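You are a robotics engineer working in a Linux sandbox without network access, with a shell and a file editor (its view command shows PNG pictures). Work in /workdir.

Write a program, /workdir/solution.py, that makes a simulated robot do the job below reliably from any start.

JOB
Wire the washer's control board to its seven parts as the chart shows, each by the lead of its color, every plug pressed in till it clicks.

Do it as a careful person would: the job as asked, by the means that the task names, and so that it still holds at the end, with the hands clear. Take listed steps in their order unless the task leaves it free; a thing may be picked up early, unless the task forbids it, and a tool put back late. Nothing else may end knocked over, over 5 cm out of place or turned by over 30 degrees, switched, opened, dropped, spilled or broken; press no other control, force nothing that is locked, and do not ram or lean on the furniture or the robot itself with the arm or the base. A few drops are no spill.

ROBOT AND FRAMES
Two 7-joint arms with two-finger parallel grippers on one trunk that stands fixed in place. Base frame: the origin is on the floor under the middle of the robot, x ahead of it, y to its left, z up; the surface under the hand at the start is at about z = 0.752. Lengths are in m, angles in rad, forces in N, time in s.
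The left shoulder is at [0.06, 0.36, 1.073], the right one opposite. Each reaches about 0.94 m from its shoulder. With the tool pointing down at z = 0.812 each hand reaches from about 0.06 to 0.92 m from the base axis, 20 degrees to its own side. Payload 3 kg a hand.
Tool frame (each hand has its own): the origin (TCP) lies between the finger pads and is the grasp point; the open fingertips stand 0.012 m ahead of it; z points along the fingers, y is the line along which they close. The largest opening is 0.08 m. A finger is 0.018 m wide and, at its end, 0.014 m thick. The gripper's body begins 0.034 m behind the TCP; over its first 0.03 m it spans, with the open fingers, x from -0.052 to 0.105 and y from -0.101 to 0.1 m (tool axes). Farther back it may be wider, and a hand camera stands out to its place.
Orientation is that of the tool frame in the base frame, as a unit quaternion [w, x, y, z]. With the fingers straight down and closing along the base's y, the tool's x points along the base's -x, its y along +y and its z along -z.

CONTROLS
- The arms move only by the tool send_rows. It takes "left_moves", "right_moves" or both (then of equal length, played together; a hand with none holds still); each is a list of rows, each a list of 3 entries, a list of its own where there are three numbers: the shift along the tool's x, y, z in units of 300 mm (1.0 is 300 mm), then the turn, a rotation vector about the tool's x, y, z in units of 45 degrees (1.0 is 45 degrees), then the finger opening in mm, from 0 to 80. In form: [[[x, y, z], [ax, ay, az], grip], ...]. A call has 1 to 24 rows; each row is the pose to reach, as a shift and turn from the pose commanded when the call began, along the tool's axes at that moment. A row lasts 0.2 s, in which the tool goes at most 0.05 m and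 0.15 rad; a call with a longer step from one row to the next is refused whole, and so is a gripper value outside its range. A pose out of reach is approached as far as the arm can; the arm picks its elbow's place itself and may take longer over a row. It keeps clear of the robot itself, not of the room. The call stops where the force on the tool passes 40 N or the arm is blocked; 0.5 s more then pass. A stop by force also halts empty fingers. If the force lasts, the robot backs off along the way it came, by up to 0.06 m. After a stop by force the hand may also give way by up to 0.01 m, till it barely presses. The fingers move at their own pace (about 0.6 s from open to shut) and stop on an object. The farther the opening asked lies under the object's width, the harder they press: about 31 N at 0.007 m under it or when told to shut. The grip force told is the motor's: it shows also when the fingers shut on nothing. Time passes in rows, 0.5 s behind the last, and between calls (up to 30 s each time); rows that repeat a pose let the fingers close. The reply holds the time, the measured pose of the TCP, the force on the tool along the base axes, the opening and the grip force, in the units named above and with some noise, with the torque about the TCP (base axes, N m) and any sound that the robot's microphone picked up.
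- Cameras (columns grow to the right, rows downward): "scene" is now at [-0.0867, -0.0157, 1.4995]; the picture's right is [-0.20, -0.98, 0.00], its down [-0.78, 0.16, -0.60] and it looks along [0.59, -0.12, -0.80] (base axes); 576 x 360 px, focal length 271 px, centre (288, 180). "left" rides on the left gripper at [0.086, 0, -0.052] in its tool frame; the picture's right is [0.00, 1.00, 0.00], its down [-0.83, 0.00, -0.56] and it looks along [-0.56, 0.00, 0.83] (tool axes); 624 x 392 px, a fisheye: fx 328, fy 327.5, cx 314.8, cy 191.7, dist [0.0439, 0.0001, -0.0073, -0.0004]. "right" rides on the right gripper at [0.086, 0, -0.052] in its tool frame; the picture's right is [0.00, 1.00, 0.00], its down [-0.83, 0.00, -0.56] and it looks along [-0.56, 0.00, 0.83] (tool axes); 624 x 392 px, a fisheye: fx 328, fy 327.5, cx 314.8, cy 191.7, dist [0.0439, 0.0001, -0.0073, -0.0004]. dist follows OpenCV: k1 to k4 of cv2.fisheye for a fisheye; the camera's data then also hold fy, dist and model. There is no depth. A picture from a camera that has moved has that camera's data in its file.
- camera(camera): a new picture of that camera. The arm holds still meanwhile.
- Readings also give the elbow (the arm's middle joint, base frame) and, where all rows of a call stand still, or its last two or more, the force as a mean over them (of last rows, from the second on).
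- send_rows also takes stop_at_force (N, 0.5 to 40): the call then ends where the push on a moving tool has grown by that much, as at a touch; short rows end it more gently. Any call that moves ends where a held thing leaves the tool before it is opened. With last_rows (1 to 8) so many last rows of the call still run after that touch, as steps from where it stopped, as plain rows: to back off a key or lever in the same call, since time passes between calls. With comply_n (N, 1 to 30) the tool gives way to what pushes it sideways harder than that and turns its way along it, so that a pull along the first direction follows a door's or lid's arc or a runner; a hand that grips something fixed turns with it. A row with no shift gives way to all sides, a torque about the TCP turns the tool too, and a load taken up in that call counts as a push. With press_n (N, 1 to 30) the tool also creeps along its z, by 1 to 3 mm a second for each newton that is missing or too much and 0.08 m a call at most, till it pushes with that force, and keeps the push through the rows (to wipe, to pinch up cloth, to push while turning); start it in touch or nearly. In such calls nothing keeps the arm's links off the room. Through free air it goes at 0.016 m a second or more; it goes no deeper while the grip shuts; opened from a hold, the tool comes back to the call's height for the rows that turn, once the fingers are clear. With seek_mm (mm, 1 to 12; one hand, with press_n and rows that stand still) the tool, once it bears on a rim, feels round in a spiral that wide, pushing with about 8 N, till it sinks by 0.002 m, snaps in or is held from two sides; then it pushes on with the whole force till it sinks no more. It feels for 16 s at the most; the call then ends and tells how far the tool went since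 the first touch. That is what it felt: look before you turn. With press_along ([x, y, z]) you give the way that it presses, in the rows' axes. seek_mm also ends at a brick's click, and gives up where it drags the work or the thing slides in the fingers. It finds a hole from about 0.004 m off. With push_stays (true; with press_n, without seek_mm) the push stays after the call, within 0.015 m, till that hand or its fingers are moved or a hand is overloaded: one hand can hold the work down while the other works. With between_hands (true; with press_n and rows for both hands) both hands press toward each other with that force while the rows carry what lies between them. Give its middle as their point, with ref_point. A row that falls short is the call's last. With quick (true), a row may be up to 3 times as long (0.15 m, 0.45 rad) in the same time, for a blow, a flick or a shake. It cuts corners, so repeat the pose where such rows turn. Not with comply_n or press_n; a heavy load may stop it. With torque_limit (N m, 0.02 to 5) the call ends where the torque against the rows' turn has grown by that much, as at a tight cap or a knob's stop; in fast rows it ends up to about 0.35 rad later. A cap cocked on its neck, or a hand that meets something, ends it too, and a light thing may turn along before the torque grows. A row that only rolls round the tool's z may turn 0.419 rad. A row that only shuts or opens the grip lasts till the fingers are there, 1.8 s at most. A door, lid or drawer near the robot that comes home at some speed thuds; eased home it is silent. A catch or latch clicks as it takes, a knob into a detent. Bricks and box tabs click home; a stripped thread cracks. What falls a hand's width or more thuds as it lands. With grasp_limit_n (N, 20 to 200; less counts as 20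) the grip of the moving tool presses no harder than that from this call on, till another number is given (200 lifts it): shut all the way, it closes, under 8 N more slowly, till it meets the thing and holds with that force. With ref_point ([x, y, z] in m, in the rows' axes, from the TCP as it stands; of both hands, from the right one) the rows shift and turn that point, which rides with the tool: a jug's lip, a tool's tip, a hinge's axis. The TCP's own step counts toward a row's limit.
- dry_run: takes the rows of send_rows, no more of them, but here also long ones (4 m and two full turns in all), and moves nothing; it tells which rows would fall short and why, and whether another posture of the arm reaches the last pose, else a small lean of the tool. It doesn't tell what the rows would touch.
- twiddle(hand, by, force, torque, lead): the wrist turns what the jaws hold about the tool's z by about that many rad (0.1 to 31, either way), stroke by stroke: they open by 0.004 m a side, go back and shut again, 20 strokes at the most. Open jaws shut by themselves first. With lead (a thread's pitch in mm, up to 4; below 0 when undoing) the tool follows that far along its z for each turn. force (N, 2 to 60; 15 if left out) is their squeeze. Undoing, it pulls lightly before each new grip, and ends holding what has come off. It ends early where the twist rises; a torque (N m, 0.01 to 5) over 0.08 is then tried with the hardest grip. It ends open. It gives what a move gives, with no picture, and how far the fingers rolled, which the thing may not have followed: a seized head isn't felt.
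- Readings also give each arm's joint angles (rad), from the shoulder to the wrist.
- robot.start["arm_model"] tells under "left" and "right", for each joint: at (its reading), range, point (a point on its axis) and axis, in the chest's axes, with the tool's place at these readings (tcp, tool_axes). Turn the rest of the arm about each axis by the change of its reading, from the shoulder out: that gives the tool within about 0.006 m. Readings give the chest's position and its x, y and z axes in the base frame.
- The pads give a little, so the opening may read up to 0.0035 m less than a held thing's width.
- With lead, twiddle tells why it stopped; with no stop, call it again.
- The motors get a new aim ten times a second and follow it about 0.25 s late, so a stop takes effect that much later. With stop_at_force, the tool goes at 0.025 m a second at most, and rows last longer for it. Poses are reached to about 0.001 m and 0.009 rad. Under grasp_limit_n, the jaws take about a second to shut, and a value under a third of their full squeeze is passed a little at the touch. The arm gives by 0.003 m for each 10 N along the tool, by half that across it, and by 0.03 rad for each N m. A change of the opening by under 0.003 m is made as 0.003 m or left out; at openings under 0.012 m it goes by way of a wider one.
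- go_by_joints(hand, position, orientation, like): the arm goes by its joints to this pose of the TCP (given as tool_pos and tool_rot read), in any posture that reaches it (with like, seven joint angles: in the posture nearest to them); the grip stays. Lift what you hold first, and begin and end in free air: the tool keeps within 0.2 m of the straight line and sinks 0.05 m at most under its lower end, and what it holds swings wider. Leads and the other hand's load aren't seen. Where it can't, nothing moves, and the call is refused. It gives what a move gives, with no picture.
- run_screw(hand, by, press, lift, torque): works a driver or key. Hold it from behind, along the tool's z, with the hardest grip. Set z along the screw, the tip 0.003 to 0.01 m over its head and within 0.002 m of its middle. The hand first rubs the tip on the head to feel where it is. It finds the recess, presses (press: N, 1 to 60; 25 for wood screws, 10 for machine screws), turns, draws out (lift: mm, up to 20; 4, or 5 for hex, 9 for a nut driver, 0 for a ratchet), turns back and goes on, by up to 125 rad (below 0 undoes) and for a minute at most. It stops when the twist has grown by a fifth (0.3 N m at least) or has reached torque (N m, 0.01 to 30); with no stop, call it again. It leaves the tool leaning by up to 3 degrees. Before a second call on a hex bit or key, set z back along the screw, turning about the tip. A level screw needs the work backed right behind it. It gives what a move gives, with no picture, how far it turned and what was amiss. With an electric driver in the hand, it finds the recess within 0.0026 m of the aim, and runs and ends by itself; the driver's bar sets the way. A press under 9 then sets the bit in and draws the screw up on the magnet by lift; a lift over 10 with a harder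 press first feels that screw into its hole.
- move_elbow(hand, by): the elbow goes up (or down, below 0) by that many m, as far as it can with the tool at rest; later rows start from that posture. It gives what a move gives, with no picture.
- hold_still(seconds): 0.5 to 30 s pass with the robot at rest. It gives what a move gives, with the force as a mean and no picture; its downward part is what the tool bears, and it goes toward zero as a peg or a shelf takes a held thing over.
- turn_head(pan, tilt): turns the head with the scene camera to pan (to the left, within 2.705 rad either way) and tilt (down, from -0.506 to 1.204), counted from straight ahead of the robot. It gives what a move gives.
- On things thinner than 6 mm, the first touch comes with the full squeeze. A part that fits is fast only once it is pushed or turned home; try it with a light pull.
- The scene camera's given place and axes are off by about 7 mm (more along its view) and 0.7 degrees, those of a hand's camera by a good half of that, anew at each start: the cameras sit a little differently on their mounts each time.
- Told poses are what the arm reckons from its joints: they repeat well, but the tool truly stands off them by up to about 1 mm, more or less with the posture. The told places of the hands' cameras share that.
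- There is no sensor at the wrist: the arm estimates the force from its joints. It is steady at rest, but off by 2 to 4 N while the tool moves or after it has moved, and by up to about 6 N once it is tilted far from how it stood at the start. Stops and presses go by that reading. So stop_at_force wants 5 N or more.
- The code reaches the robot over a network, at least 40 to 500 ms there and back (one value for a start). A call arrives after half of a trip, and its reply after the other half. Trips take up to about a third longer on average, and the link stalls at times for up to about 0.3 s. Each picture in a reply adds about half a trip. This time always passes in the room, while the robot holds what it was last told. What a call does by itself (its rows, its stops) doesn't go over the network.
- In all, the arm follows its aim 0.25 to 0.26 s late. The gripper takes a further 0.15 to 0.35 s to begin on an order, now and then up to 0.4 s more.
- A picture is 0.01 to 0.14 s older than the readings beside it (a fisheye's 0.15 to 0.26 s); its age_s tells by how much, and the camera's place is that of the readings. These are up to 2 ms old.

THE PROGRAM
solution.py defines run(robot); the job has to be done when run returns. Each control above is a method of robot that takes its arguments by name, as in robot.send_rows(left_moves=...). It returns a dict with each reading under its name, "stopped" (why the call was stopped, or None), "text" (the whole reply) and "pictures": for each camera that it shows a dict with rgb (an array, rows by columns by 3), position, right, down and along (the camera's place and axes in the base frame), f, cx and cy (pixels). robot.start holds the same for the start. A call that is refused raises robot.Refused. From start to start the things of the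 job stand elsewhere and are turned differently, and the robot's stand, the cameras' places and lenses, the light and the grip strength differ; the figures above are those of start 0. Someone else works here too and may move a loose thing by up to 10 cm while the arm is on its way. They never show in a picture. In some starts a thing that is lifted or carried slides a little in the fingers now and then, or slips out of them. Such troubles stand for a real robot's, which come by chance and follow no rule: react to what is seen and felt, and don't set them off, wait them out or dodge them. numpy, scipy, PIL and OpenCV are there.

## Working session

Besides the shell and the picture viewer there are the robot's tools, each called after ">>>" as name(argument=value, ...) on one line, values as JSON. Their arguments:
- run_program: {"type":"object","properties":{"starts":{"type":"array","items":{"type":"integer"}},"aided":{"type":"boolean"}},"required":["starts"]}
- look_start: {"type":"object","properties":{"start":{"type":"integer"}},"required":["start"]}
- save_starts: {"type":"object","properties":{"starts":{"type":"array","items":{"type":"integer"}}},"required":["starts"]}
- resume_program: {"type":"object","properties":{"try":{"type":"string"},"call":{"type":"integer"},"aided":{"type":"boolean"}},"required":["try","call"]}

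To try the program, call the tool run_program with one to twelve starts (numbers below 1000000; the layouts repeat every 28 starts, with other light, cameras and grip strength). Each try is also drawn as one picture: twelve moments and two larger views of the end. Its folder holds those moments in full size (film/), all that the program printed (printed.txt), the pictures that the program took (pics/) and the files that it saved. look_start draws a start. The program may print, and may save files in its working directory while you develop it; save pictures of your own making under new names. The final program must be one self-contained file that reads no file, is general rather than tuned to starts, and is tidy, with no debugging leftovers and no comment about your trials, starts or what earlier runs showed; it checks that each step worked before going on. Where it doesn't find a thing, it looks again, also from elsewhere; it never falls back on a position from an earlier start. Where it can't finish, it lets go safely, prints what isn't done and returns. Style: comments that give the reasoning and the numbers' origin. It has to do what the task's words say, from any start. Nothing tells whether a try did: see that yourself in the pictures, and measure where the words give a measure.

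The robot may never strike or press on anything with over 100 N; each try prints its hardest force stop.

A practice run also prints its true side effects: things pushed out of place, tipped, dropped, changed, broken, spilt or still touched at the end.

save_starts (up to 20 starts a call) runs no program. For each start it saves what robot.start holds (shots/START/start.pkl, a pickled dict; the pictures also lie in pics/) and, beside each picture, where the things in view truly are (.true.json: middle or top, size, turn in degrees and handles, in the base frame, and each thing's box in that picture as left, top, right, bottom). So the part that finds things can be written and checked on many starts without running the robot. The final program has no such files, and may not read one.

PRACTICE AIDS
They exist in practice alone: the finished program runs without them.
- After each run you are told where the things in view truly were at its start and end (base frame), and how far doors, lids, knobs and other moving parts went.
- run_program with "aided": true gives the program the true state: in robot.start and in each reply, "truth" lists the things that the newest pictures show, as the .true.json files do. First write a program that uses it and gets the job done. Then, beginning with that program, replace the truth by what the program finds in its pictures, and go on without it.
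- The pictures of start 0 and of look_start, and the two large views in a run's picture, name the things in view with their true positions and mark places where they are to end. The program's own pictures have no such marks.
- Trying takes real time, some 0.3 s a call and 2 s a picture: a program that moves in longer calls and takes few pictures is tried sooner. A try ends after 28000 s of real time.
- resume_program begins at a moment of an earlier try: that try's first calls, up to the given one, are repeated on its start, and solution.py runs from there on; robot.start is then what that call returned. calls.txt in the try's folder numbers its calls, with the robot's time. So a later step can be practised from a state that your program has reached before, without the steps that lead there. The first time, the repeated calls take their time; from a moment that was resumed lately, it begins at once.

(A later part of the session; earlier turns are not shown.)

```bash
cd /workdir && grep -n -B25 -A3 "3441.9 #1710 let_hang" runs/032_start19/log.txt | cut -c1-220; echo ...; grep -n -v "let_hang" runs/032_start19/log.txt | awk -F: '$1>0' | sed -n '/^[0-9]*:34[4-9]/,+25p' | head -50 | cut -c1-220; echo; grep -n -B14 -m2 "let_hang" runs/032_start22/log.txt | cut -c1-220
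```

```text
642-3337.4 #1662 plan ('green', array([0.797 , 0.4191, 5.6406]), None) dry runs 0
643-3337.4 #1662 pick left green [0.797  0.4191 5.6406]
644-3337.4 #1662 take left green [0.797  0.4191 5.6406]
645-3340.1 #1663    swing left off 0.4 dq 0.03 None
646-3341.5 #1664    swing left off 0.2 dq 0.01 None
647-3342.8 #1665    swing left off 0.7 dq 0.04 None
648-3344.1 #1666    swing left off 0.6 dq 0.04 None
649-3345.4 #1667    swing left off 0.5 dq 0.05 None
650-3354.5 #1671    fit take ['left180'] 0.73 start [0.797  0.4191 5.6406] -> [0.7948 0.4192 5.5671]
651-3362.9 #1675    shut left 15.4
652-3364.1 #1676    swing left off 0.4 dq 0.05 None
653-3380.5 #1682 GOT green 4
654-3380.5 #1682 wire green
655-3380.5 #1682 catch right green
656-3393.2 #1688    fit loose ['right126', 'right127'] 0.93 [ 0.5355  0.0921  0.9396  1.5132 -0.2853  0.3246]
657-3393.2 #1688  TROUBLE in catch : the hanging plug cannot be reached
658-3393.2 #1688 catch right green
659-3405.4 #1694    fit loose ['right128', 'right129'] 0.93 [ 0.5354  0.0928  0.9391  1.5207 -0.2639  0.3279]
660-3405.4 #1694  TROUBLE in catch : the hanging plug cannot be reached
661-3415.7 #1696 catch right green
662-3425.3 #1702    fit loose ['right130', 'right131'] 0.91 [ 0.5825  0.1226  0.939  -0.3073 -0.4692 -0.144 ]
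663-3429.9 #1703    swing right off 0.4 dq 0.05 None
664-3431.4 #1704    swing right off 0.4 dq 0.01 None
665-3436.8 #1707    fit catch ['right130', 'right131', 'right132'] 0.88 start [ 0.5825  0.1226  0.939  -0.3073 -0.4692 -0.144 ] -> [ 0.5823  0.1226  0.9395 -0.2806 -0.4099 -0.175 ]
666-3441.9 #1710    shut right 16.0
667:3441.9 #1710 let_hang left
668-3444.2 #1711    play left miss [-13.4 -47.6  91.7] [-0.003 -0.     0.697] [0.6, -1.7, -0.4] [0.031, -0.148, 0.311, 1.922, 0.047, 1.361, -0.545] the left hand fell short by 0.104 m and 0.70 rad
669-3444.2 #1711    play right miss [ 12.3  47.7 -90.5] [-0.196 -0.434 -1.047] [-1.9, 2.2, 1.2] [1.281, 0.377, -0.525, 1.911, -0.635, 0.63, 0.684] the left hand fell short by 0.104 m and 0.70 rad
670-3444.2 #1711  TROUBLE in let_hang : the left hand fell short by 0.104 m and 0.70 rad
...
666:3441.9 #1710    shut right 16.0
668:3444.2 #1711    play left miss [-13.4 -47.6  91.7] [-0.003 -0.     0.697] [0.6, -1.7, -0.4] [0.031, -0.148, 0.311, 1.922, 0.047, 1.361, -0.545] the left hand fell short by 0.104 m and 0.70 rad
669:3444.2 #1711    play right miss [ 12.3  47.7 -90.5] [-0.196 -0.434 -1.047] [-1.9, 2.2, 1.2] [1.281, 0.377, -0.525, 1.911, -0.635, 0.63, 0.684] the left hand fell short by 0.104 m and 0.70 rad
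672:3445.2 #1712    send_rows ['l', 'r'] stopped: stopped in row 1 (left hand): the arm was blocked (arm near the other arm) heard: None [ 0. -1. -2.] [-2.  2.  1.] ['left hand out of reach, approached as far as the arm 
673:3445.2 #1712    play left miss [-12.7 -47.5  91.5] [0.    0.    0.697] [0.4, -1.0, -1.6] [0.031, -0.148, 0.311, 1.922, 0.045, 1.361, -0.545] stopped in row 1 (left hand): the arm was blocked (arm near 
674:3445.2 #1712    play right miss [ 13.1  47.8 -90.7] [-0.197 -0.435 -1.048] [-2.0, 1.6, 1.2] [1.281, 0.377, -0.525, 1.911, -0.637, 0.63, 0.684] stopped in row 1 (left hand): the arm was blocked (arm near 
677:3446.2 #1713    send_rows ['l', 'r'] stopped: stopped in row 1 (left hand): the arm was blocked (arm near the other arm) heard: None [ 0. -1. -2.] [-2.  2.  1.] ['left hand out of reach, approached as far as the arm 
678:3446.2 #1713    play left miss [-13.  -47.6  91.4] [0.    0.    0.697] [0.3, -1.0, -1.5] [0.031, -0.148, 0.311, 1.922, 0.047, 1.361, -0.545] stopped in row 1 (left hand): the arm was blocked (arm near 
679:3446.2 #1713    play right miss [ 12.9  47.6 -90.7] [-0.197 -0.435 -1.048] [-2.1, 1.6, 1.3] [1.281, 0.377, -0.525, 1.911, -0.637, 0.63, 0.684] stopped in row 1 (left hand): the arm was blocked (arm near 
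681:3446.2 #1713 step_back green
683:3447.2 #1714    send_rows ['l', 'r'] stopped: stopped in row 1 (left hand): the arm was blocked (arm near the other arm) heard: None [-1. -1. -2.] [-2.  1.  2.] ['left hand out of reach, approached as far as the arm 
684:3447.2 #1714    play left miss [-13.  -47.8  91.5] [0.    0.    0.697] [-0.6, -0.6, -1.6] [0.031, -0.148, 0.311, 1.922, 0.047, 1.361, -0.545] stopped in row 1 (left hand): the arm was blocked (arm near 
685:3447.2 #1714    play right miss [ 13.   47.4 -90.7] [-0.197 -0.435 -1.048] [-1.9, 0.6, 2.0] [1.281, 0.379, -0.525, 1.911, -0.637, 0.632, 0.686] stopped in row 1 (left hand): the arm was blocked (arm near 
687:3447.2 #1714  TROUBLE in step_back : stopped in row 1 (left hand): the arm was blocked (arm near the other arm); the commanded pose is now the measured one
689:3448.2 #1715    send_rows ['l', 'r'] stopped: stopped in row 1 (left hand): the arm was blocked (arm near the other arm) heard: None [ 0. -1. -1.] [-1.  1.  2.] ['left hand out of reach, approached as far as the arm 
690:3448.2 #1715    play left miss [-13.  -47.6  91.4] [0.    0.    0.697] [0.1, -1.0, -1.3] [0.031, -0.148, 0.311, 1.922, 0.047, 1.361, -0.545] stopped in row 1 (left hand): the arm was blocked (arm near 
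691:3448.2 #1715    play right miss [ 13.   47.5 -90.8] [-0.197 -0.435 -1.048] [-1.2, 1.2, 2.3] [1.281, 0.377, -0.525, 1.911, -0.637, 0.632, 0.686] stopped in row 1 (left hand): the arm was blocked (arm near 
694:3449.2 #1716    send_rows ['l', 'r'] stopped: stopped in row 1 (left hand): the arm was blocked (arm near the other arm) heard: None [ 0. -1. -1.] [-1.  1.  2.] ['left hand out of reach, approached as far as the arm 
695:3449.2 #1716    play left miss [-13.  -47.4  91.4] [0.    0.    0.697] [0.2, -0.9, -1.3] [0.031, -0.148, 0.311, 1.922, 0.047, 1.361, -0.543] stopped in row 1 (left hand): the arm was blocked (arm near 
696:3449.2 #1716    play right miss [ 13.1  47.6 -90.7] [-0.197 -0.435 -1.048] [-1.3, 1.3, 2.3] [1.279, 0.377, -0.525, 1.911, -0.637, 0.63, 0.686] stopped in row 1 (left hand): the arm was blocked (arm near 
699:3450.2 #1717    send_rows ['l', 'r'] stopped: stopped in row 1 (left hand): the arm was blocked (arm near the other arm) heard: None [-0. -1. -2.] [-1.  1.  1.] ['left hand out of reach, approached as far as the arm 
700:3450.2 #1717    play left miss [-13.  -47.7  91.4] [0.    0.    0.697] [-0.1, -0.7, -2.2] [0.031, -0.148, 0.311, 1.922, 0.047, 1.361, -0.543] stopped in row 1 (left hand): the arm was blocked (arm near 
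701:3450.2 #1717    play right miss [ 13.   47.4 -90.7] [-0.197 -0.435 -1.048] [-1.3, 1.0, 1.1] [1.279, 0.377, -0.524, 1.911, -0.637, 0.632, 0.686] stopped in row 1 (left hand): the arm was blocked (arm near 
704:3451.2 #1718    send_rows ['l', 'r'] stopped: stopped in row 1 (left hand): the arm was blocked (arm near the other arm) heard: None [-0. -0. -2.] [-1.  1.  1.] ['left hand out of reach, approached as far as the arm 
705:3451.2 #1718    play left miss [-13.  -47.4  91.3] [0.    0.    0.697] [-0.5, -0.4, -2.4] [0.031, -0.148, 0.311, 1.922, 0.045, 1.361, -0.543] stopped in row 1 (left hand): the arm was blocked (arm near 
706:3451.2 #1718    play right miss [ 13.   47.6 -90.8] [-0.197 -0.435 -1.048] [-1.3, 1.0, 1.1] [1.279, 0.377, -0.524, 1.911, -0.637, 0.63, 0.686] stopped in row 1 (left hand): the arm was blocked (arm near 
708:3451.2 #1718 step_back green
710:3452.2 #1719    send_rows ['l', 'r'] stopped: stopped in row 1 (left hand): the arm was blocked (arm near the other arm) heard: None [ 0.  0. -1.] [-2.  2.  3.] ['left hand out of reach, approached as far as the arm 
711:3452.2 #1719    play left miss [-13.  -47.7  91.3] [0.    0.    0.697] [0.3, 0.3, -1.4] [0.031, -0.148, 0.309, 1.922, 0.045, 1.361, -0.543] stopped in row 1 (left hand): the arm was blocked (arm near 
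712:3452.2 #1719    play right miss [ 13.6  47.  -90.9] [-0.197 -0.435 -1.048] [-1.6, 2.5, 2.7] [1.279, 0.377, -0.524, 1.911, -0.639, 0.632, 0.686] stopped in row 1 (left hand): the arm was blocked (arm near 
714:3452.2 #1719  TROUBLE in step_back : stopped in row 1 (left hand): the arm was blocked (arm near the other arm); the commanded pose is now the measured one
716:3453.2 #1720    send_rows ['l', 'r'] stopped: stopped in row 1 (left hand): the arm was blocked (arm near the other arm) heard: None [-0.  0. -1.] [-1.  2.  2.] ['left hand out of reach, approached as far as the arm 
717:3453.2 #1720    play left miss [-13.3 -47.4  91.3] [0.    0.    0.697] [-0.3, 0.2, -1.1] [0.031, -0.148, 0.309, 1.922, 0.045, 1.361, -0.543] stopped in row 1 (left hand): the arm was blocked (arm near 
718:3453.2 #1720    play right miss [ 13.2  47.4 -90.9] [-0.197 -0.435 -1.048] [-1.3, 1.6, 1.9] [1.278, 0.377, -0.522, 1.911, -0.639, 0.632, 0.686] stopped in row 1 (left hand): the arm was blocked (arm near 
721:3454.2 #1721    send_rows ['l', 'r'] stopped: stopped in row 1 (left hand): the arm was blocked (arm near the other arm) heard: None [-0.  0. -2.] [-2.  2.  2.] ['left hand out of reach, approached as far as the arm 
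722:3454.2 #1721    play left miss [-13.3 -47.4  91.3] [0.    0.    0.697] [-0.2, 0.3, -1.7] [0.031, -0.148, 0.309, 1.922, 0.045, 1.361, -0.543] stopped in row 1 (left hand): the arm was blocked (arm near 
723:3454.2 #1721    play right miss [ 13.2  47.4 -91. ] [-0.197 -0.435 -1.048] [-2.5, 2.0, 1.9] [1.278, 0.377, -0.522, 1.911, -0.639, 0.632, 0.686] stopped in row 1 (left hand): the arm was blocked (arm near 
726:3455.2 #1722    send_rows ['l', 'r'] stopped: stopped in row 1 (left hand): the arm was blocked (arm near the other arm) heard: None [-1. -2. -1.] [-2.  3.  3.] ['left hand out of reach, approached as far as the arm 
727:3455.2 #1722    play left miss [-13.3 -47.5  91.2] [0.    0.    0.697] [-0.8, -1.6, -0.9] [0.031, -0.148, 0.309, 1.922, 0.045, 1.361, -0.543] stopped in row 1 (left hand): the arm was blocked (arm near 
728:3455.2 #1722    play right miss [ 13.3  47.2 -91. ] [-0.197 -0.435 -1.048] [-1.5, 3.0, 2.6] [1.276, 0.377, -0.522, 1.911, -0.641, 0.632, 0.686] stopped in row 1 (left hand): the arm was blocked (arm near 
731:3456.2 #1723    send_rows ['l', 'r'] stopped: stopped in row 1 (left hand): the arm was blocked (arm near the other arm) heard: None [-1. -0. -1.] [-2.  3.  2.] ['left hand out of reach, approached as far as the arm 
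732:3456.2 #1723    play left miss [-13.3 -47.3  91.2] [0.    0.    0.697] [-1.1, -0.4, -0.6] [0.033, -0.148, 0.309, 1.922, 0.045, 1.361, -0.543] stopped in row 1 (left hand): the arm was blocked (arm near 
733:3456.2 #1723    play right miss [ 13.3  47.4 -91. ] [-0.197 -0.435 -1.048] [-2.1, 2.9, 2.0] [1.276, 0.377, -0.52, 1.911, -0.641, 0.632, 0.688] stopped in row 1 (left hand): the arm was blocked (arm near 
735:3456.2 #1723 step_back green
737:3457.2 #1724    send_rows ['l', 'r'] stopped: stopped in row 1 (left hand): the arm was blocked (arm near the other arm) heard: None [-1. -0. -1.] [-2.  2.  2.] ['left hand out of reach, approached as far as the arm 
738:3457.2 #1724    play left miss [-12.9 -47.3  90.9] [0.    0.    0.697] [-1.0, -0.5, -0.6] [0.031, -0.148, 0.309, 1.922, 0.045, 1.361, -0.543] stopped in row 1 (left hand): the arm was blocked (arm near 
739:3457.2 #1724    play right miss [ 13.3  47.4 -91.1] [-0.197 -0.435 -1.048] [-2.4, 1.6, 1.7] [1.276, 0.377, -0.52, 1.911, -0.641, 0.632, 0.688] stopped in row 1 (left hand): the arm was blocked (arm near 
741:3457.2 #1724  TROUBLE in step_back : stopped in row 1 (left hand): the arm was blocked (arm near the other arm); the commanded pose is now the measured one
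743:3458.2 #1725    send_rows ['l', 'r'] stopped: stopped in row 1 (left hand): the arm was blocked (arm near the other arm) heard: None [ 1. -1. -2.] [-1.  1.  2.] ['left hand out of reach, approached as far as the arm 
744:3458.2 #1725    play left miss [-13.1 -47.5  90.9] [0.    0.    0.697] [0.9, -0.8, -2.1] [0.033, -0.148, 0.309, 1.922, 0.045, 1.361, -0.543] stopped in row 1 (left hand): the arm was blocked (arm near 

79- 410.8 #237    play left miss [ 0.1 -0.4  4.3] [-0.002 -0.002  0.002]
80- 412.1 #238    send_rows ['l'] stopped: stopped in row 4 (left hand): TOUCH heard: None [1. 1. 0.] [ 0. -1.  1.] []
81- 412.1 #238    play left miss [ 0.1 -0.3  4.3] [-0.002 -0.002  0.002]
82- 417.4 #242    send_rows ['l'] stopped: stopped in row 4 (left hand): TOUCH heard: None [0. 1. 0.] [ 0. -1. -0.] []
83- 417.4 #242    play left miss [ 0.3 -0.4 14.3] [0.002 0.    0.002]
84- 418.7 #243    send_rows ['l'] stopped: stopped in row 3 (left hand): TOUCH heard: None [-0.  2.  0.] [ 0. -1. -1.] []
85- 418.7 #243    play left miss [ 0.3 -0.4 14.3] [0.002 0.    0.002]
86- 418.7 #243 TROUBLE DROP left green ['left', 'right'] ['feel', 'insert'] [ 0.   -0.13  0.07]
87- 421.7 #245    hold_still [] stopped: None heard: None [0. 1. 1.] [ 0. -0. -1.] []
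88- 423.1 #246    shut left 20.9
89- 440.4 #247    send_rows ['l'] stopped: None heard: None [-3.  4.  9.] [ 1. -0. -1.] ['the left tool went since the first touch: [-0.0014, 0.0081, -0.0044]']
90- 442.6 #248    send_rows ['l'] stopped: None heard: None [-6.  3. 27.] [ 0. -0. -1.] []
91- 444.8 #249    send_rows ['l'] stopped: None heard: None [-1.  1.  0.] [ 0. -1. -1.] []
92- 446.4 #250  TROUBLE in insert : the plug did not click
93: 446.4 #250 let_hang left
94- 447.4 #251    swing left off 0.4 dq 0.02 None
95- 448.5 #252    swing left off 0.8 dq 0.01 None
96- 449.6 #253    swing left off 0.5 dq 0.06 None
97- 450.6 #254    swing left off 0.5 dq 0.06 None
98- 452.6 #255    play left miss [ -22.1    4.2 -143. ] [-0.001  0.007  0.836] [0.6, 1.7, 0.3] [0.937, 1.232, -0.538, 0.445, 0.511, 1.524, -0.019] the left hand fell short by 0.145 m and 0.84 rad
99- 452.6 #255    play right miss [ 20.5  -2.9 -90.8] [-0.     0.006 -0.003] [1.6, 0.6, 0.4] [0.031, 0.276, -0.237, 1.883, 0.543, 1.15, -2.033] the left hand fell short by 0.145 m and 0.84 rad
100: 452.6 #255  TROUBLE in let_hang : the left hand fell short by 0.145 m and 0.84 rad
```

```bash
cd /workdir && cat src/10_head.py src/45_arm.py src/50_rig.py
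```

```text
"""Wires a washer's control board to its seven parts.

The leads lie flat, the sockets face up, and a hand cannot take a lying plug from behind. So:
one hand takes a plug at a slant; the other holds its metal nose like a vise while the first
takes it anew from behind; the second plug now hangs free and the other hand takes it there.
The first plug goes in, the second is straightened in the same way and goes in too.
"""
from collections import Counter
from contextlib import suppress

import cv2
import numpy as np
from scipy.optimize import least_squares, linear_sum_assignment
from scipy.spatial.transform import Rotation

HANDS = ("left", "right")
OTHER = {"left": "right", "right": "left"}
SIDE = {"left": 1.0, "right": -1.0}
X, Y, Z = np.eye(3)

# The panel, as measured with the hand cameras. Its frame: the origin lies on the table under the
# board's middle socket, x points to the row of parts and y to the left. Sockets 0 to 6 are the
# board's and 7 to 13 the parts', each row from left to right; the places are the holes' mouths.
SOCKETS = np.array([[0.0, 0.042 * (3 - i), 0.039] for i in range(7)]
                   + [[0.155, 0.062 * (3 - i), 0.0586] for i in range(7)])
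TABLE_Z = 0.74          # a standard table; the survey checks it against the sockets' height

# The plug, measured likewise. Its frame: the origin is the middle of the body's front face,
# z points along the nose and x along the nose's wide side.
BODY, BODY_LENGTH = 0.016, 0.023
NOSE_WIDE, NOSE_NARROW, NOSE_LENGTH = 0.012, 0.008, 0.014


def on_plate(u, v):
    """Whether places in the panel's frame are over its base plate, which is 10 mm thick."""
    return (u > -0.05) & (u < 0.22) & (abs(v) < 0.225)


def rad(degrees):
    return np.radians(degrees)


def turn(vector):
    """The rotation matrix of a rotation vector, or of each in an array."""
    return Rotation.from_rotvec(vector).as_matrix()


def turn_vector(matrix):
    return Rotation.from_matrix(matrix).as_rotvec()


def unit(v):
    return v / (np.linalg.norm(v, axis=-1, keepdims=True) + 1e-12)


def attitude(yaw, pitch):
    """Tool axes, by degrees. At (0, 0) the fingers point down and the camera is on the robot's
    side; a positive pitch swings the fingers ahead and the camera down."""
    return turn(rad(yaw) * Z) @ turn(-rad(pitch) * Y) @ np.diag([-1.0, 1.0, -1.0])


def ramp(value, low, high):
    """0 at low, 1 at high and even in between; low may be the greater."""
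    return np.clip((value - low) / (high - low), 0, 1)


def search(score, start, spread, rounds=12, count=200):
    """The parameters with the best score, by drawing clouds that close in on their best tenth.
    score takes an array of parameter rows and the share of the rounds that is done."""
    random = np.random.default_rng(0)
    best, cloud = np.array(start, float), np.diag(np.square(spread))
    for k in range(rounds):
        tried = random.multivariate_normal(best, cloud, count)
        tried[0] = best
        top = tried[np.argsort(-score(tried, k / (rounds - 1)))[:count // 10]]
        best, cloud = top.mean(0), 0.75 * np.cov(top.T) + 0.35 * cloud
    return best


# ---------------------------------------------------------------------------- the arms

# Points on the outside of a hand, tool frame: its body, the box on its back, the camera, the
# fingertips and the wrist.
HAND_POINTS = np.array([[x, y, z] for x in (-0.03, 0.03) for y in (-0.1, -0.05, 0, 0.05, 0.1) for z in (-0.034, -0.1)]
                       + [[-0.055, 0, -0.06], [0.105, -0.02, -0.034], [0.105, 0.02, -0.034], [0.105, 0, -0.075]]
                       + [[0, -0.03, 0.012], [0, 0.03, 0.012]]
                       + [[x, y, z] for x in (-0.055, 0.055) for y in (-0.055, 0.055) for z in (-0.15, -0.25)])
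# The same as boxes from corner to corner: the body, the camera with the box, and the fingers.
HAND_BOXES = np.array([[[-0.033, -0.102, -0.25], [0.033, 0.102, -0.034]],
                       [[-0.053, -0.025, -0.25], [0.105, 0.025, -0.034]],
                       [[-0.01, -0.028, -0.034], [0.01, 0.028, 0.012]]])
# The room, measured from the panel's origin. A wall stands 0.76 m to the left and other work as far
# to the right. The wall's window has a sill at the shoulder's height, whose nearest corner is SILL.
ROOM, SILL = 0.725, np.array([-0.41, 0.635])


class Arm:
    """An arm's kinematics. Rows turn the joints by the least that does it and let the elbow drift,
    blind to the room; so each move is foreseen, and the elbow is swung first where that helps.
    Postures are rows of seven joint angles."""

    def __init__(self, start, hand):
        model, chest = start["arm_model"][hand], Pose(start["chest position"], np.transpose(start["chest axes"]))
        self.at, (self.low, self.high) = np.array(model["at"]), np.transpose(model["range"])
        self.low[3] = 0.5           # the elbow is straight at 0.47
        self.points, self.axes = chest.point(model["point"]), unit(np.array(model["axis"]) @ chest.axes.T)
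        self.tool = chest @ Pose(model["tcp"], np.transpose(model["tool_axes"]))
        self.side = SIDE[hand]
        # How far the arm may go to its side, and the sill's corner. Till the panel is found, the
        # room is taken to be the narrowest in which the robot can stand.
        self.limit, self.sill = 0.58, np.array([0.0, 0.48])

    def within_reach(self, pose):
        """The pose, drawn in at its height as far as needed. By the model, the wrist (0.21 m behind
        the TCP) gets 0.76 m from the shoulder in every attitude, and needs 0.17 m to its side."""
        wrist = pose.point([0, 0, -0.21])
        out = wrist - self.side * max(self.side * wrist[1] + 0.17 - self.limit, 0) * Y - self.points[0]
        out[:2] *= min(np.sqrt(0.76 ** 2 - out[2] ** 2) / np.linalg.norm(out[:2]), 1)
        return pose.shifted(self.points[0] + out - wrist)

    def links(self, postures):
        """The tool's poses, and the joints' points and axes."""
        turns = turn(((postures - self.at)[..., None] * self.axes).reshape(-1, 3)).reshape(-1, 7, 3, 3)
        moved, points, axes = Pose(np.zeros(3), np.eye(3)), [], []
        for k in range(7):
            moved = moved @ Pose(self.points[k] - turns[:, k] @ self.points[k], turns[:, k])
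            points.append(moved.place + moved.axes @ self.points[k])
            axes.append(moved.axes @ self.axes[k])
        return moved @ self.tool, np.stack(points, 1), np.stack(axes, 1)

    def toward(self, postures, goal, wish=0.0):
        """The postures that reach goal and differ least from postures + wish, and their strain:
        0 at ease, 1 more where the goal is missed, and 1 for each mm that the arm is too far out."""
        for _ in range(3):
            tool, points, axes = self.links(postures)
            # A turn counts like a shift at 0.3 m from its axis.
            miss = np.c_[goal.place - tool.place, 0.3 * turn_vector(goal.axes @ tool.axes.transpose(0, 2, 1))]
            effect = np.concatenate([np.cross(axes, tool.place[:, None] - points), 0.3 * axes], -1)
            wish = wish + np.zeros_like(postures)
            rest = miss[..., None] - effect.transpose(0, 2, 1) @ wish[..., None]
            damped = effect.transpose(0, 2, 1) @ effect + 1e-4 * np.eye(6)
            step = wish + (effect @ np.linalg.solve(damped, rest))[..., 0]
            postures, wish = np.clip(postures + np.clip(step, -0.4, 0.4), self.low, self.high), 0.0
        # The housings of elbow and wrist are drums, 0.13 m thick, that reach 0.13 m along their axes.
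        drums = self.side * points[:, [3, 5], 1] + 0.065 * abs(axes[:, [3, 5], 1]) + 0.065
        out = np.maximum(drums.max(1), (self.side * goal.point(HAND_POINTS)[:, 1]).max()) - self.limit
        # The shoulder's housing ends in a ball of 0.065 m radius, which keeps 0.01 m from the sill.
        ball = (points[:, 1] + 0.075 * axes[:, 1])[:, :2]
        out = np.maximum(out, 0.075 - np.linalg.norm(np.maximum((ball - self.sill) * [1, -1], 0), axis=1))
        # Uneasy are an arm near the room, a joint near its end, and an elbow that sinks toward the table.
        spare = np.minimum(postures - self.low, self.high - postures).min(1)
        uneasy = 0.4 * ramp(out, -0.04, 0) + 0.3 * ramp(spare, 0.3, 0) + 2 * ramp(points[:, 3, 2], 1.1, 0.95)
        return postures, ramp(np.linalg.norm(miss, axis=1), 0.001, 0.005) + 1000 * np.maximum(out, 0) + uneasy

    def plan(self, posture, poses):
        """For a move through poses: (the postures of the swing before it, the last posture, the strain)."""
        tool, points, axes = self.links(posture[None])
        effect = np.c_[np.cross(axes[0], tool.place - points[0]), axes[0]]
        swing, wish = [np.array([posture, posture])], np.linalg.svd(effect.T)[2][6] * [[1], [-1]]
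        for _ in range(12):
            swing.append(self.toward(swing[-1], tool.first(), 0.15 * wish)[0])
            wish = unit(swing[-1] - swing[-2])
        swing = np.array(swing)
        postures, at_start = self.toward(swing.reshape(-1, 7), tool.first())
        strain = np.maximum.accumulate(at_start.reshape(-1, 2)).ravel()
        for pose in poses:
            postures, there = self.toward(postures, pose)
            strain = np.maximum(strain, there)
        # Shoulder or wrist flip over, into a narrow range, where joints 1 and 3, or 5, pass a right angle.
        flipping = (0.1 * (postures[:, [0, 2]] ** 2).sum(1) + ramp(abs(postures[:, 4]), 1.6, 2.8)
                    + 0.5 * ramp(postures[:, 5], 0.4, -0.4))
        steps = np.arange(len(postures)) // 2
        best = np.argmin(strain + there + flipping + 0.1 * (steps > 0) + 0.01 * steps)
        # In a strait, only what is worse than the present posture counts: the arm may always get out.
        present = at_start[0] if at_start[0] > 0.7 else 0
        return swing[1:steps[best] + 1, best % 2], postures[best], strain[best] - present


# ---------------------------------------------------------------------------- the robot

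CAMERA_PLACE, CAMERA_AXIS = np.array([0.086, 0, -0.052]), np.array([-0.56, 0, 0.83])     # tool frame
POSTURE = [0.0, -0.5, 0.0, 2.5, 0.0, 1.15, 0.0]      # joint angles of a parked arm, the elbow up
PARKED = 0.42                                        # the x of a parked hand, in the middle of its reach


class Trouble(Exception):
    """A step did not work out. The caller looks at what the hands hold and goes on from there."""


def between(hand, start, end, step):
    """The pose at each share of the way from start to end, and how many rows of that step it takes.
    Lean and roll go evenly, the roll counted from the middle of the last joint's range, so that the
    hand turns the way round that it can."""
    middle, ends = attitude(-SIDE[hand] * 45, 0), []
    for pose in (start, end):
        along = middle.T @ pose.axes[:, 2]
        lean = unit(np.cross(Z, along)) * np.arccos(np.clip(along[2], -1, 1))
        ends.append(np.r_[pose.place, lean, turn_vector(turn(-lean) @ middle.T @ pose.axes)[2]])

    def at(share):
        v = ends[0] + share * (ends[1] - ends[0])
        return Pose(v[:3], middle @ turn(v[3:6]) @ turn(v[6] * Z))

    far, swing = 8 * np.max([apart(at(k / 8), at((k + 1) / 8)) for k in range(8)], 0)
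    return at, int(max(far / step, swing / 0.14)) + 1       # a row may turn by 0.15 rad


def apart(a, b):
    """The distance and the angle between two poses."""
    return np.linalg.norm(a.place - b.place), np.linalg.norm(turn_vector(a.axes @ b.axes.T))


def row_to(start, pose, grip):
    """A row of send_rows, which counts in units of 0.3 m and 45 degrees."""
    step = start.inverse() @ pose
    return [(step.place / 0.3).tolist(), (turn_vector(step.axes) / rad(45)).tolist(), float(grip)]


class Rig:
    """The robot, with its newest readings and its cameras' corrections."""

    def __init__(self, robot):
        self.robot, self.reading = robot, robot.start
        self.grip = {hand: min(80.0, 1000 * self.width(hand)) for hand in HANDS}
        self.arms = {hand: Arm(robot.start, hand) for hand in HANDS}
        self.mount = {hand: np.zeros(6) for hand in HANDS}
        self.white = {hand: np.ones(3) for hand in HANDS}
        self.over_table = PARKED    # an x that is well over the table, once the panel is found
        self.popped = False         # a plug was heard to leave its socket
        self.bumps = 0              # how often an arm has touched the room

    def call(self, control, **arguments):
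        try:
            self.reading = getattr(self.robot, control)(**arguments)
        except self.robot.Refused as refusal:
            raise Trouble(f"{control} was refused: {refusal}")
        self.popped |= self.heard("pop")
        self.bumps += "leant on" in self.reading["text"]
        return self.reading

    def heard(self, sound):
        return sound in str(self.reading.get("heard"))

    def pose(self, hand):
        turned = Rotation.from_quat(np.roll(self.reading[hand + "_tool_rot"], -1))
        return Pose(self.reading[hand + "_tool_pos"], turned.as_matrix())

    def width(self, hand):
        return self.reading[hand + "_grip_width"]

    def look(self, hand):
        picture = Picture(self.robot.camera(camera=hand)["pictures"][hand], self.mount[hand], self.white[hand])
        if self.width(hand) > 0.03:
            picture.hide_pads(self.pose(hand), self.width(hand))
        return picture

    def foresee(self, hand, path):
        """Arm.plan for each leg of a path."""
        posture = np.array(self.reading[hand + "_joint angles"])
        for leg in zip([self.pose(hand)] + path, path):
            at, count = between(hand, *leg, 0.04)
            swing, posture, strain = self.arms[hand].plan(posture, [at((k + 1) / count) for k in range(count)])
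            yield swing, strain

    def reaches(self, hand, path):
        return all(strain < 1 for _, strain in self.foresee(hand, path))

    def set_posture(self, hand, pose, like):
        with suppress(Trouble):         # refused, nothing moves; the move that follows is checked anyway
            self.call("go_by_joints", hand=hand, position=pose.place.tolist(), like=list(like),
                      orientation=np.roll(Rotation.from_matrix(pose.axes).as_quat(), 1).tolist())

    def play(self, goals, step=0.045, **options):
        """Moves the hands together to their goals, by step a row; returns why it stopped, or None."""
        ways = {hand: between(hand, self.pose(hand), goal, step) for hand, goal in goals.items()}
        for hand, goal in goals.items():
            far, turning = apart(self.pose(hand), goal)
            if far > 0.035 or turning > 0.2:
                (swing, strain), = self.foresee(hand, [goal])
                if strain > 5:
                    return f"the {hand} arm has no room for this move"
                for posture in swing[::-2][::-1]:       # in steps of 0.3 rad, the tool stays within 3 mm
                    self.set_posture(hand, ways[hand][0](0), posture)
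        count = max(count for _, count in ways.values())
        shares = np.r_[np.arange(1, count + 1) / count, 1]      # the last pose twice, to settle before a picture
        # 20 rows turn by less than half a turn, so each call's rotation vectors are unambiguous.
        for first in range(0, len(shares), 20):
            rows = {hand: [at(share) for share in shares[first:first + 20]] for hand, (at, _) in ways.items()}
            moves = {hand + "_moves": [row_to(self.pose(hand), pose, self.grip[hand]) for pose in rows[hand]]
                     for hand in rows}
            if self.call("send_rows", **moves, **options)["stopped"]:
                return self.reading["stopped"]
            for hand in rows:
                far, turning = apart(self.pose(hand), rows[hand][-1])
                if far > 0.003 + step / 3 or turning > 0.1:     # a call may end a third of a row behind
                    return f"the {hand} hand fell short by {far:.3f} m and {turning:.2f} rad"
        return None

    def move(self, step=0.045, **paths):
        """Moves the hands through their lists of poses, of which only the last must be in reach."""
        for goals in zip(*paths.values()):
            stopped = self.play(dict(zip(paths, goals)), step)
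            if self.reading["stopped"]:
                break
        if stopped:
            raise Trouble(stopped)

    def feel(self, hand, goal, force, enough=0.002):
        """Goes to goal or till the hand meets that force, and returns the way that is left.
        The force's estimate may stop it in free air, so it goes on as long as that gains way."""
        # A stop takes 0.25 s: downward, at 10 mm/s, the hand goes 2.5 mm on, which adds about 10 N.
        step, left = 0.002 if goal.place[2] < self.pose(hand).place[2] else 0.005, np.inf
        while True:
            stopped = self.play({hand: goal}, step, stop_at_force=force)
            before, left = left, apart(self.pose(hand), goal)[0]
            if not stopped or left < enough or left > before - 0.003:
                return left

    def set_grip(self, hand, opening):
        self.grip[hand] = opening
        self.call("send_rows", **{hand + "_moves": [[[0, 0, 0], [0, 0, 0], opening]] * 2})

    def viewpoint(self, hand, target, distance, yaw, pitch):
        axes = attitude(yaw, pitch)
        return self.arms[hand].within_reach(Pose(target - axes @ (CAMERA_PLACE + distance * CAMERA_AXIS), axes))

    def view(self, hand, target, distance, yaw, pitch):
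        """Points the hand's camera at target from that distance, and takes a picture. If the arm
        falls short, the view serves all the same, since the picture tells its camera's place."""
        self.play({hand: self.viewpoint(hand, target, distance, yaw, pitch)})
        return self.look(hand)

    def park(self, *hands):
        """Up and out to the hand's own side, where it is in nobody's way. A shut hand stays over
        the table, so that a lead that slips from it does not fall to the floor."""
        for hand in hands:
            now, x = self.pose(hand), PARKED if self.grip[hand] else self.over_table
            home = Pose([x, SIDE[hand] * min(0.46, self.arms[hand].limit - 0.2), 1.12], attitude(0, 0))
            if now.place[2] < 1.02:
                self.play({hand: self.arms[hand].within_reach(Pose(np.r_[now.place[:2], 1.04], now.axes))})
            if self.play({hand: home}) or np.abs(self.reading[hand + "_joint angles"])[[0, 2, 4]].max() > 1.6:
                self.set_posture(hand, home, POSTURE)
```

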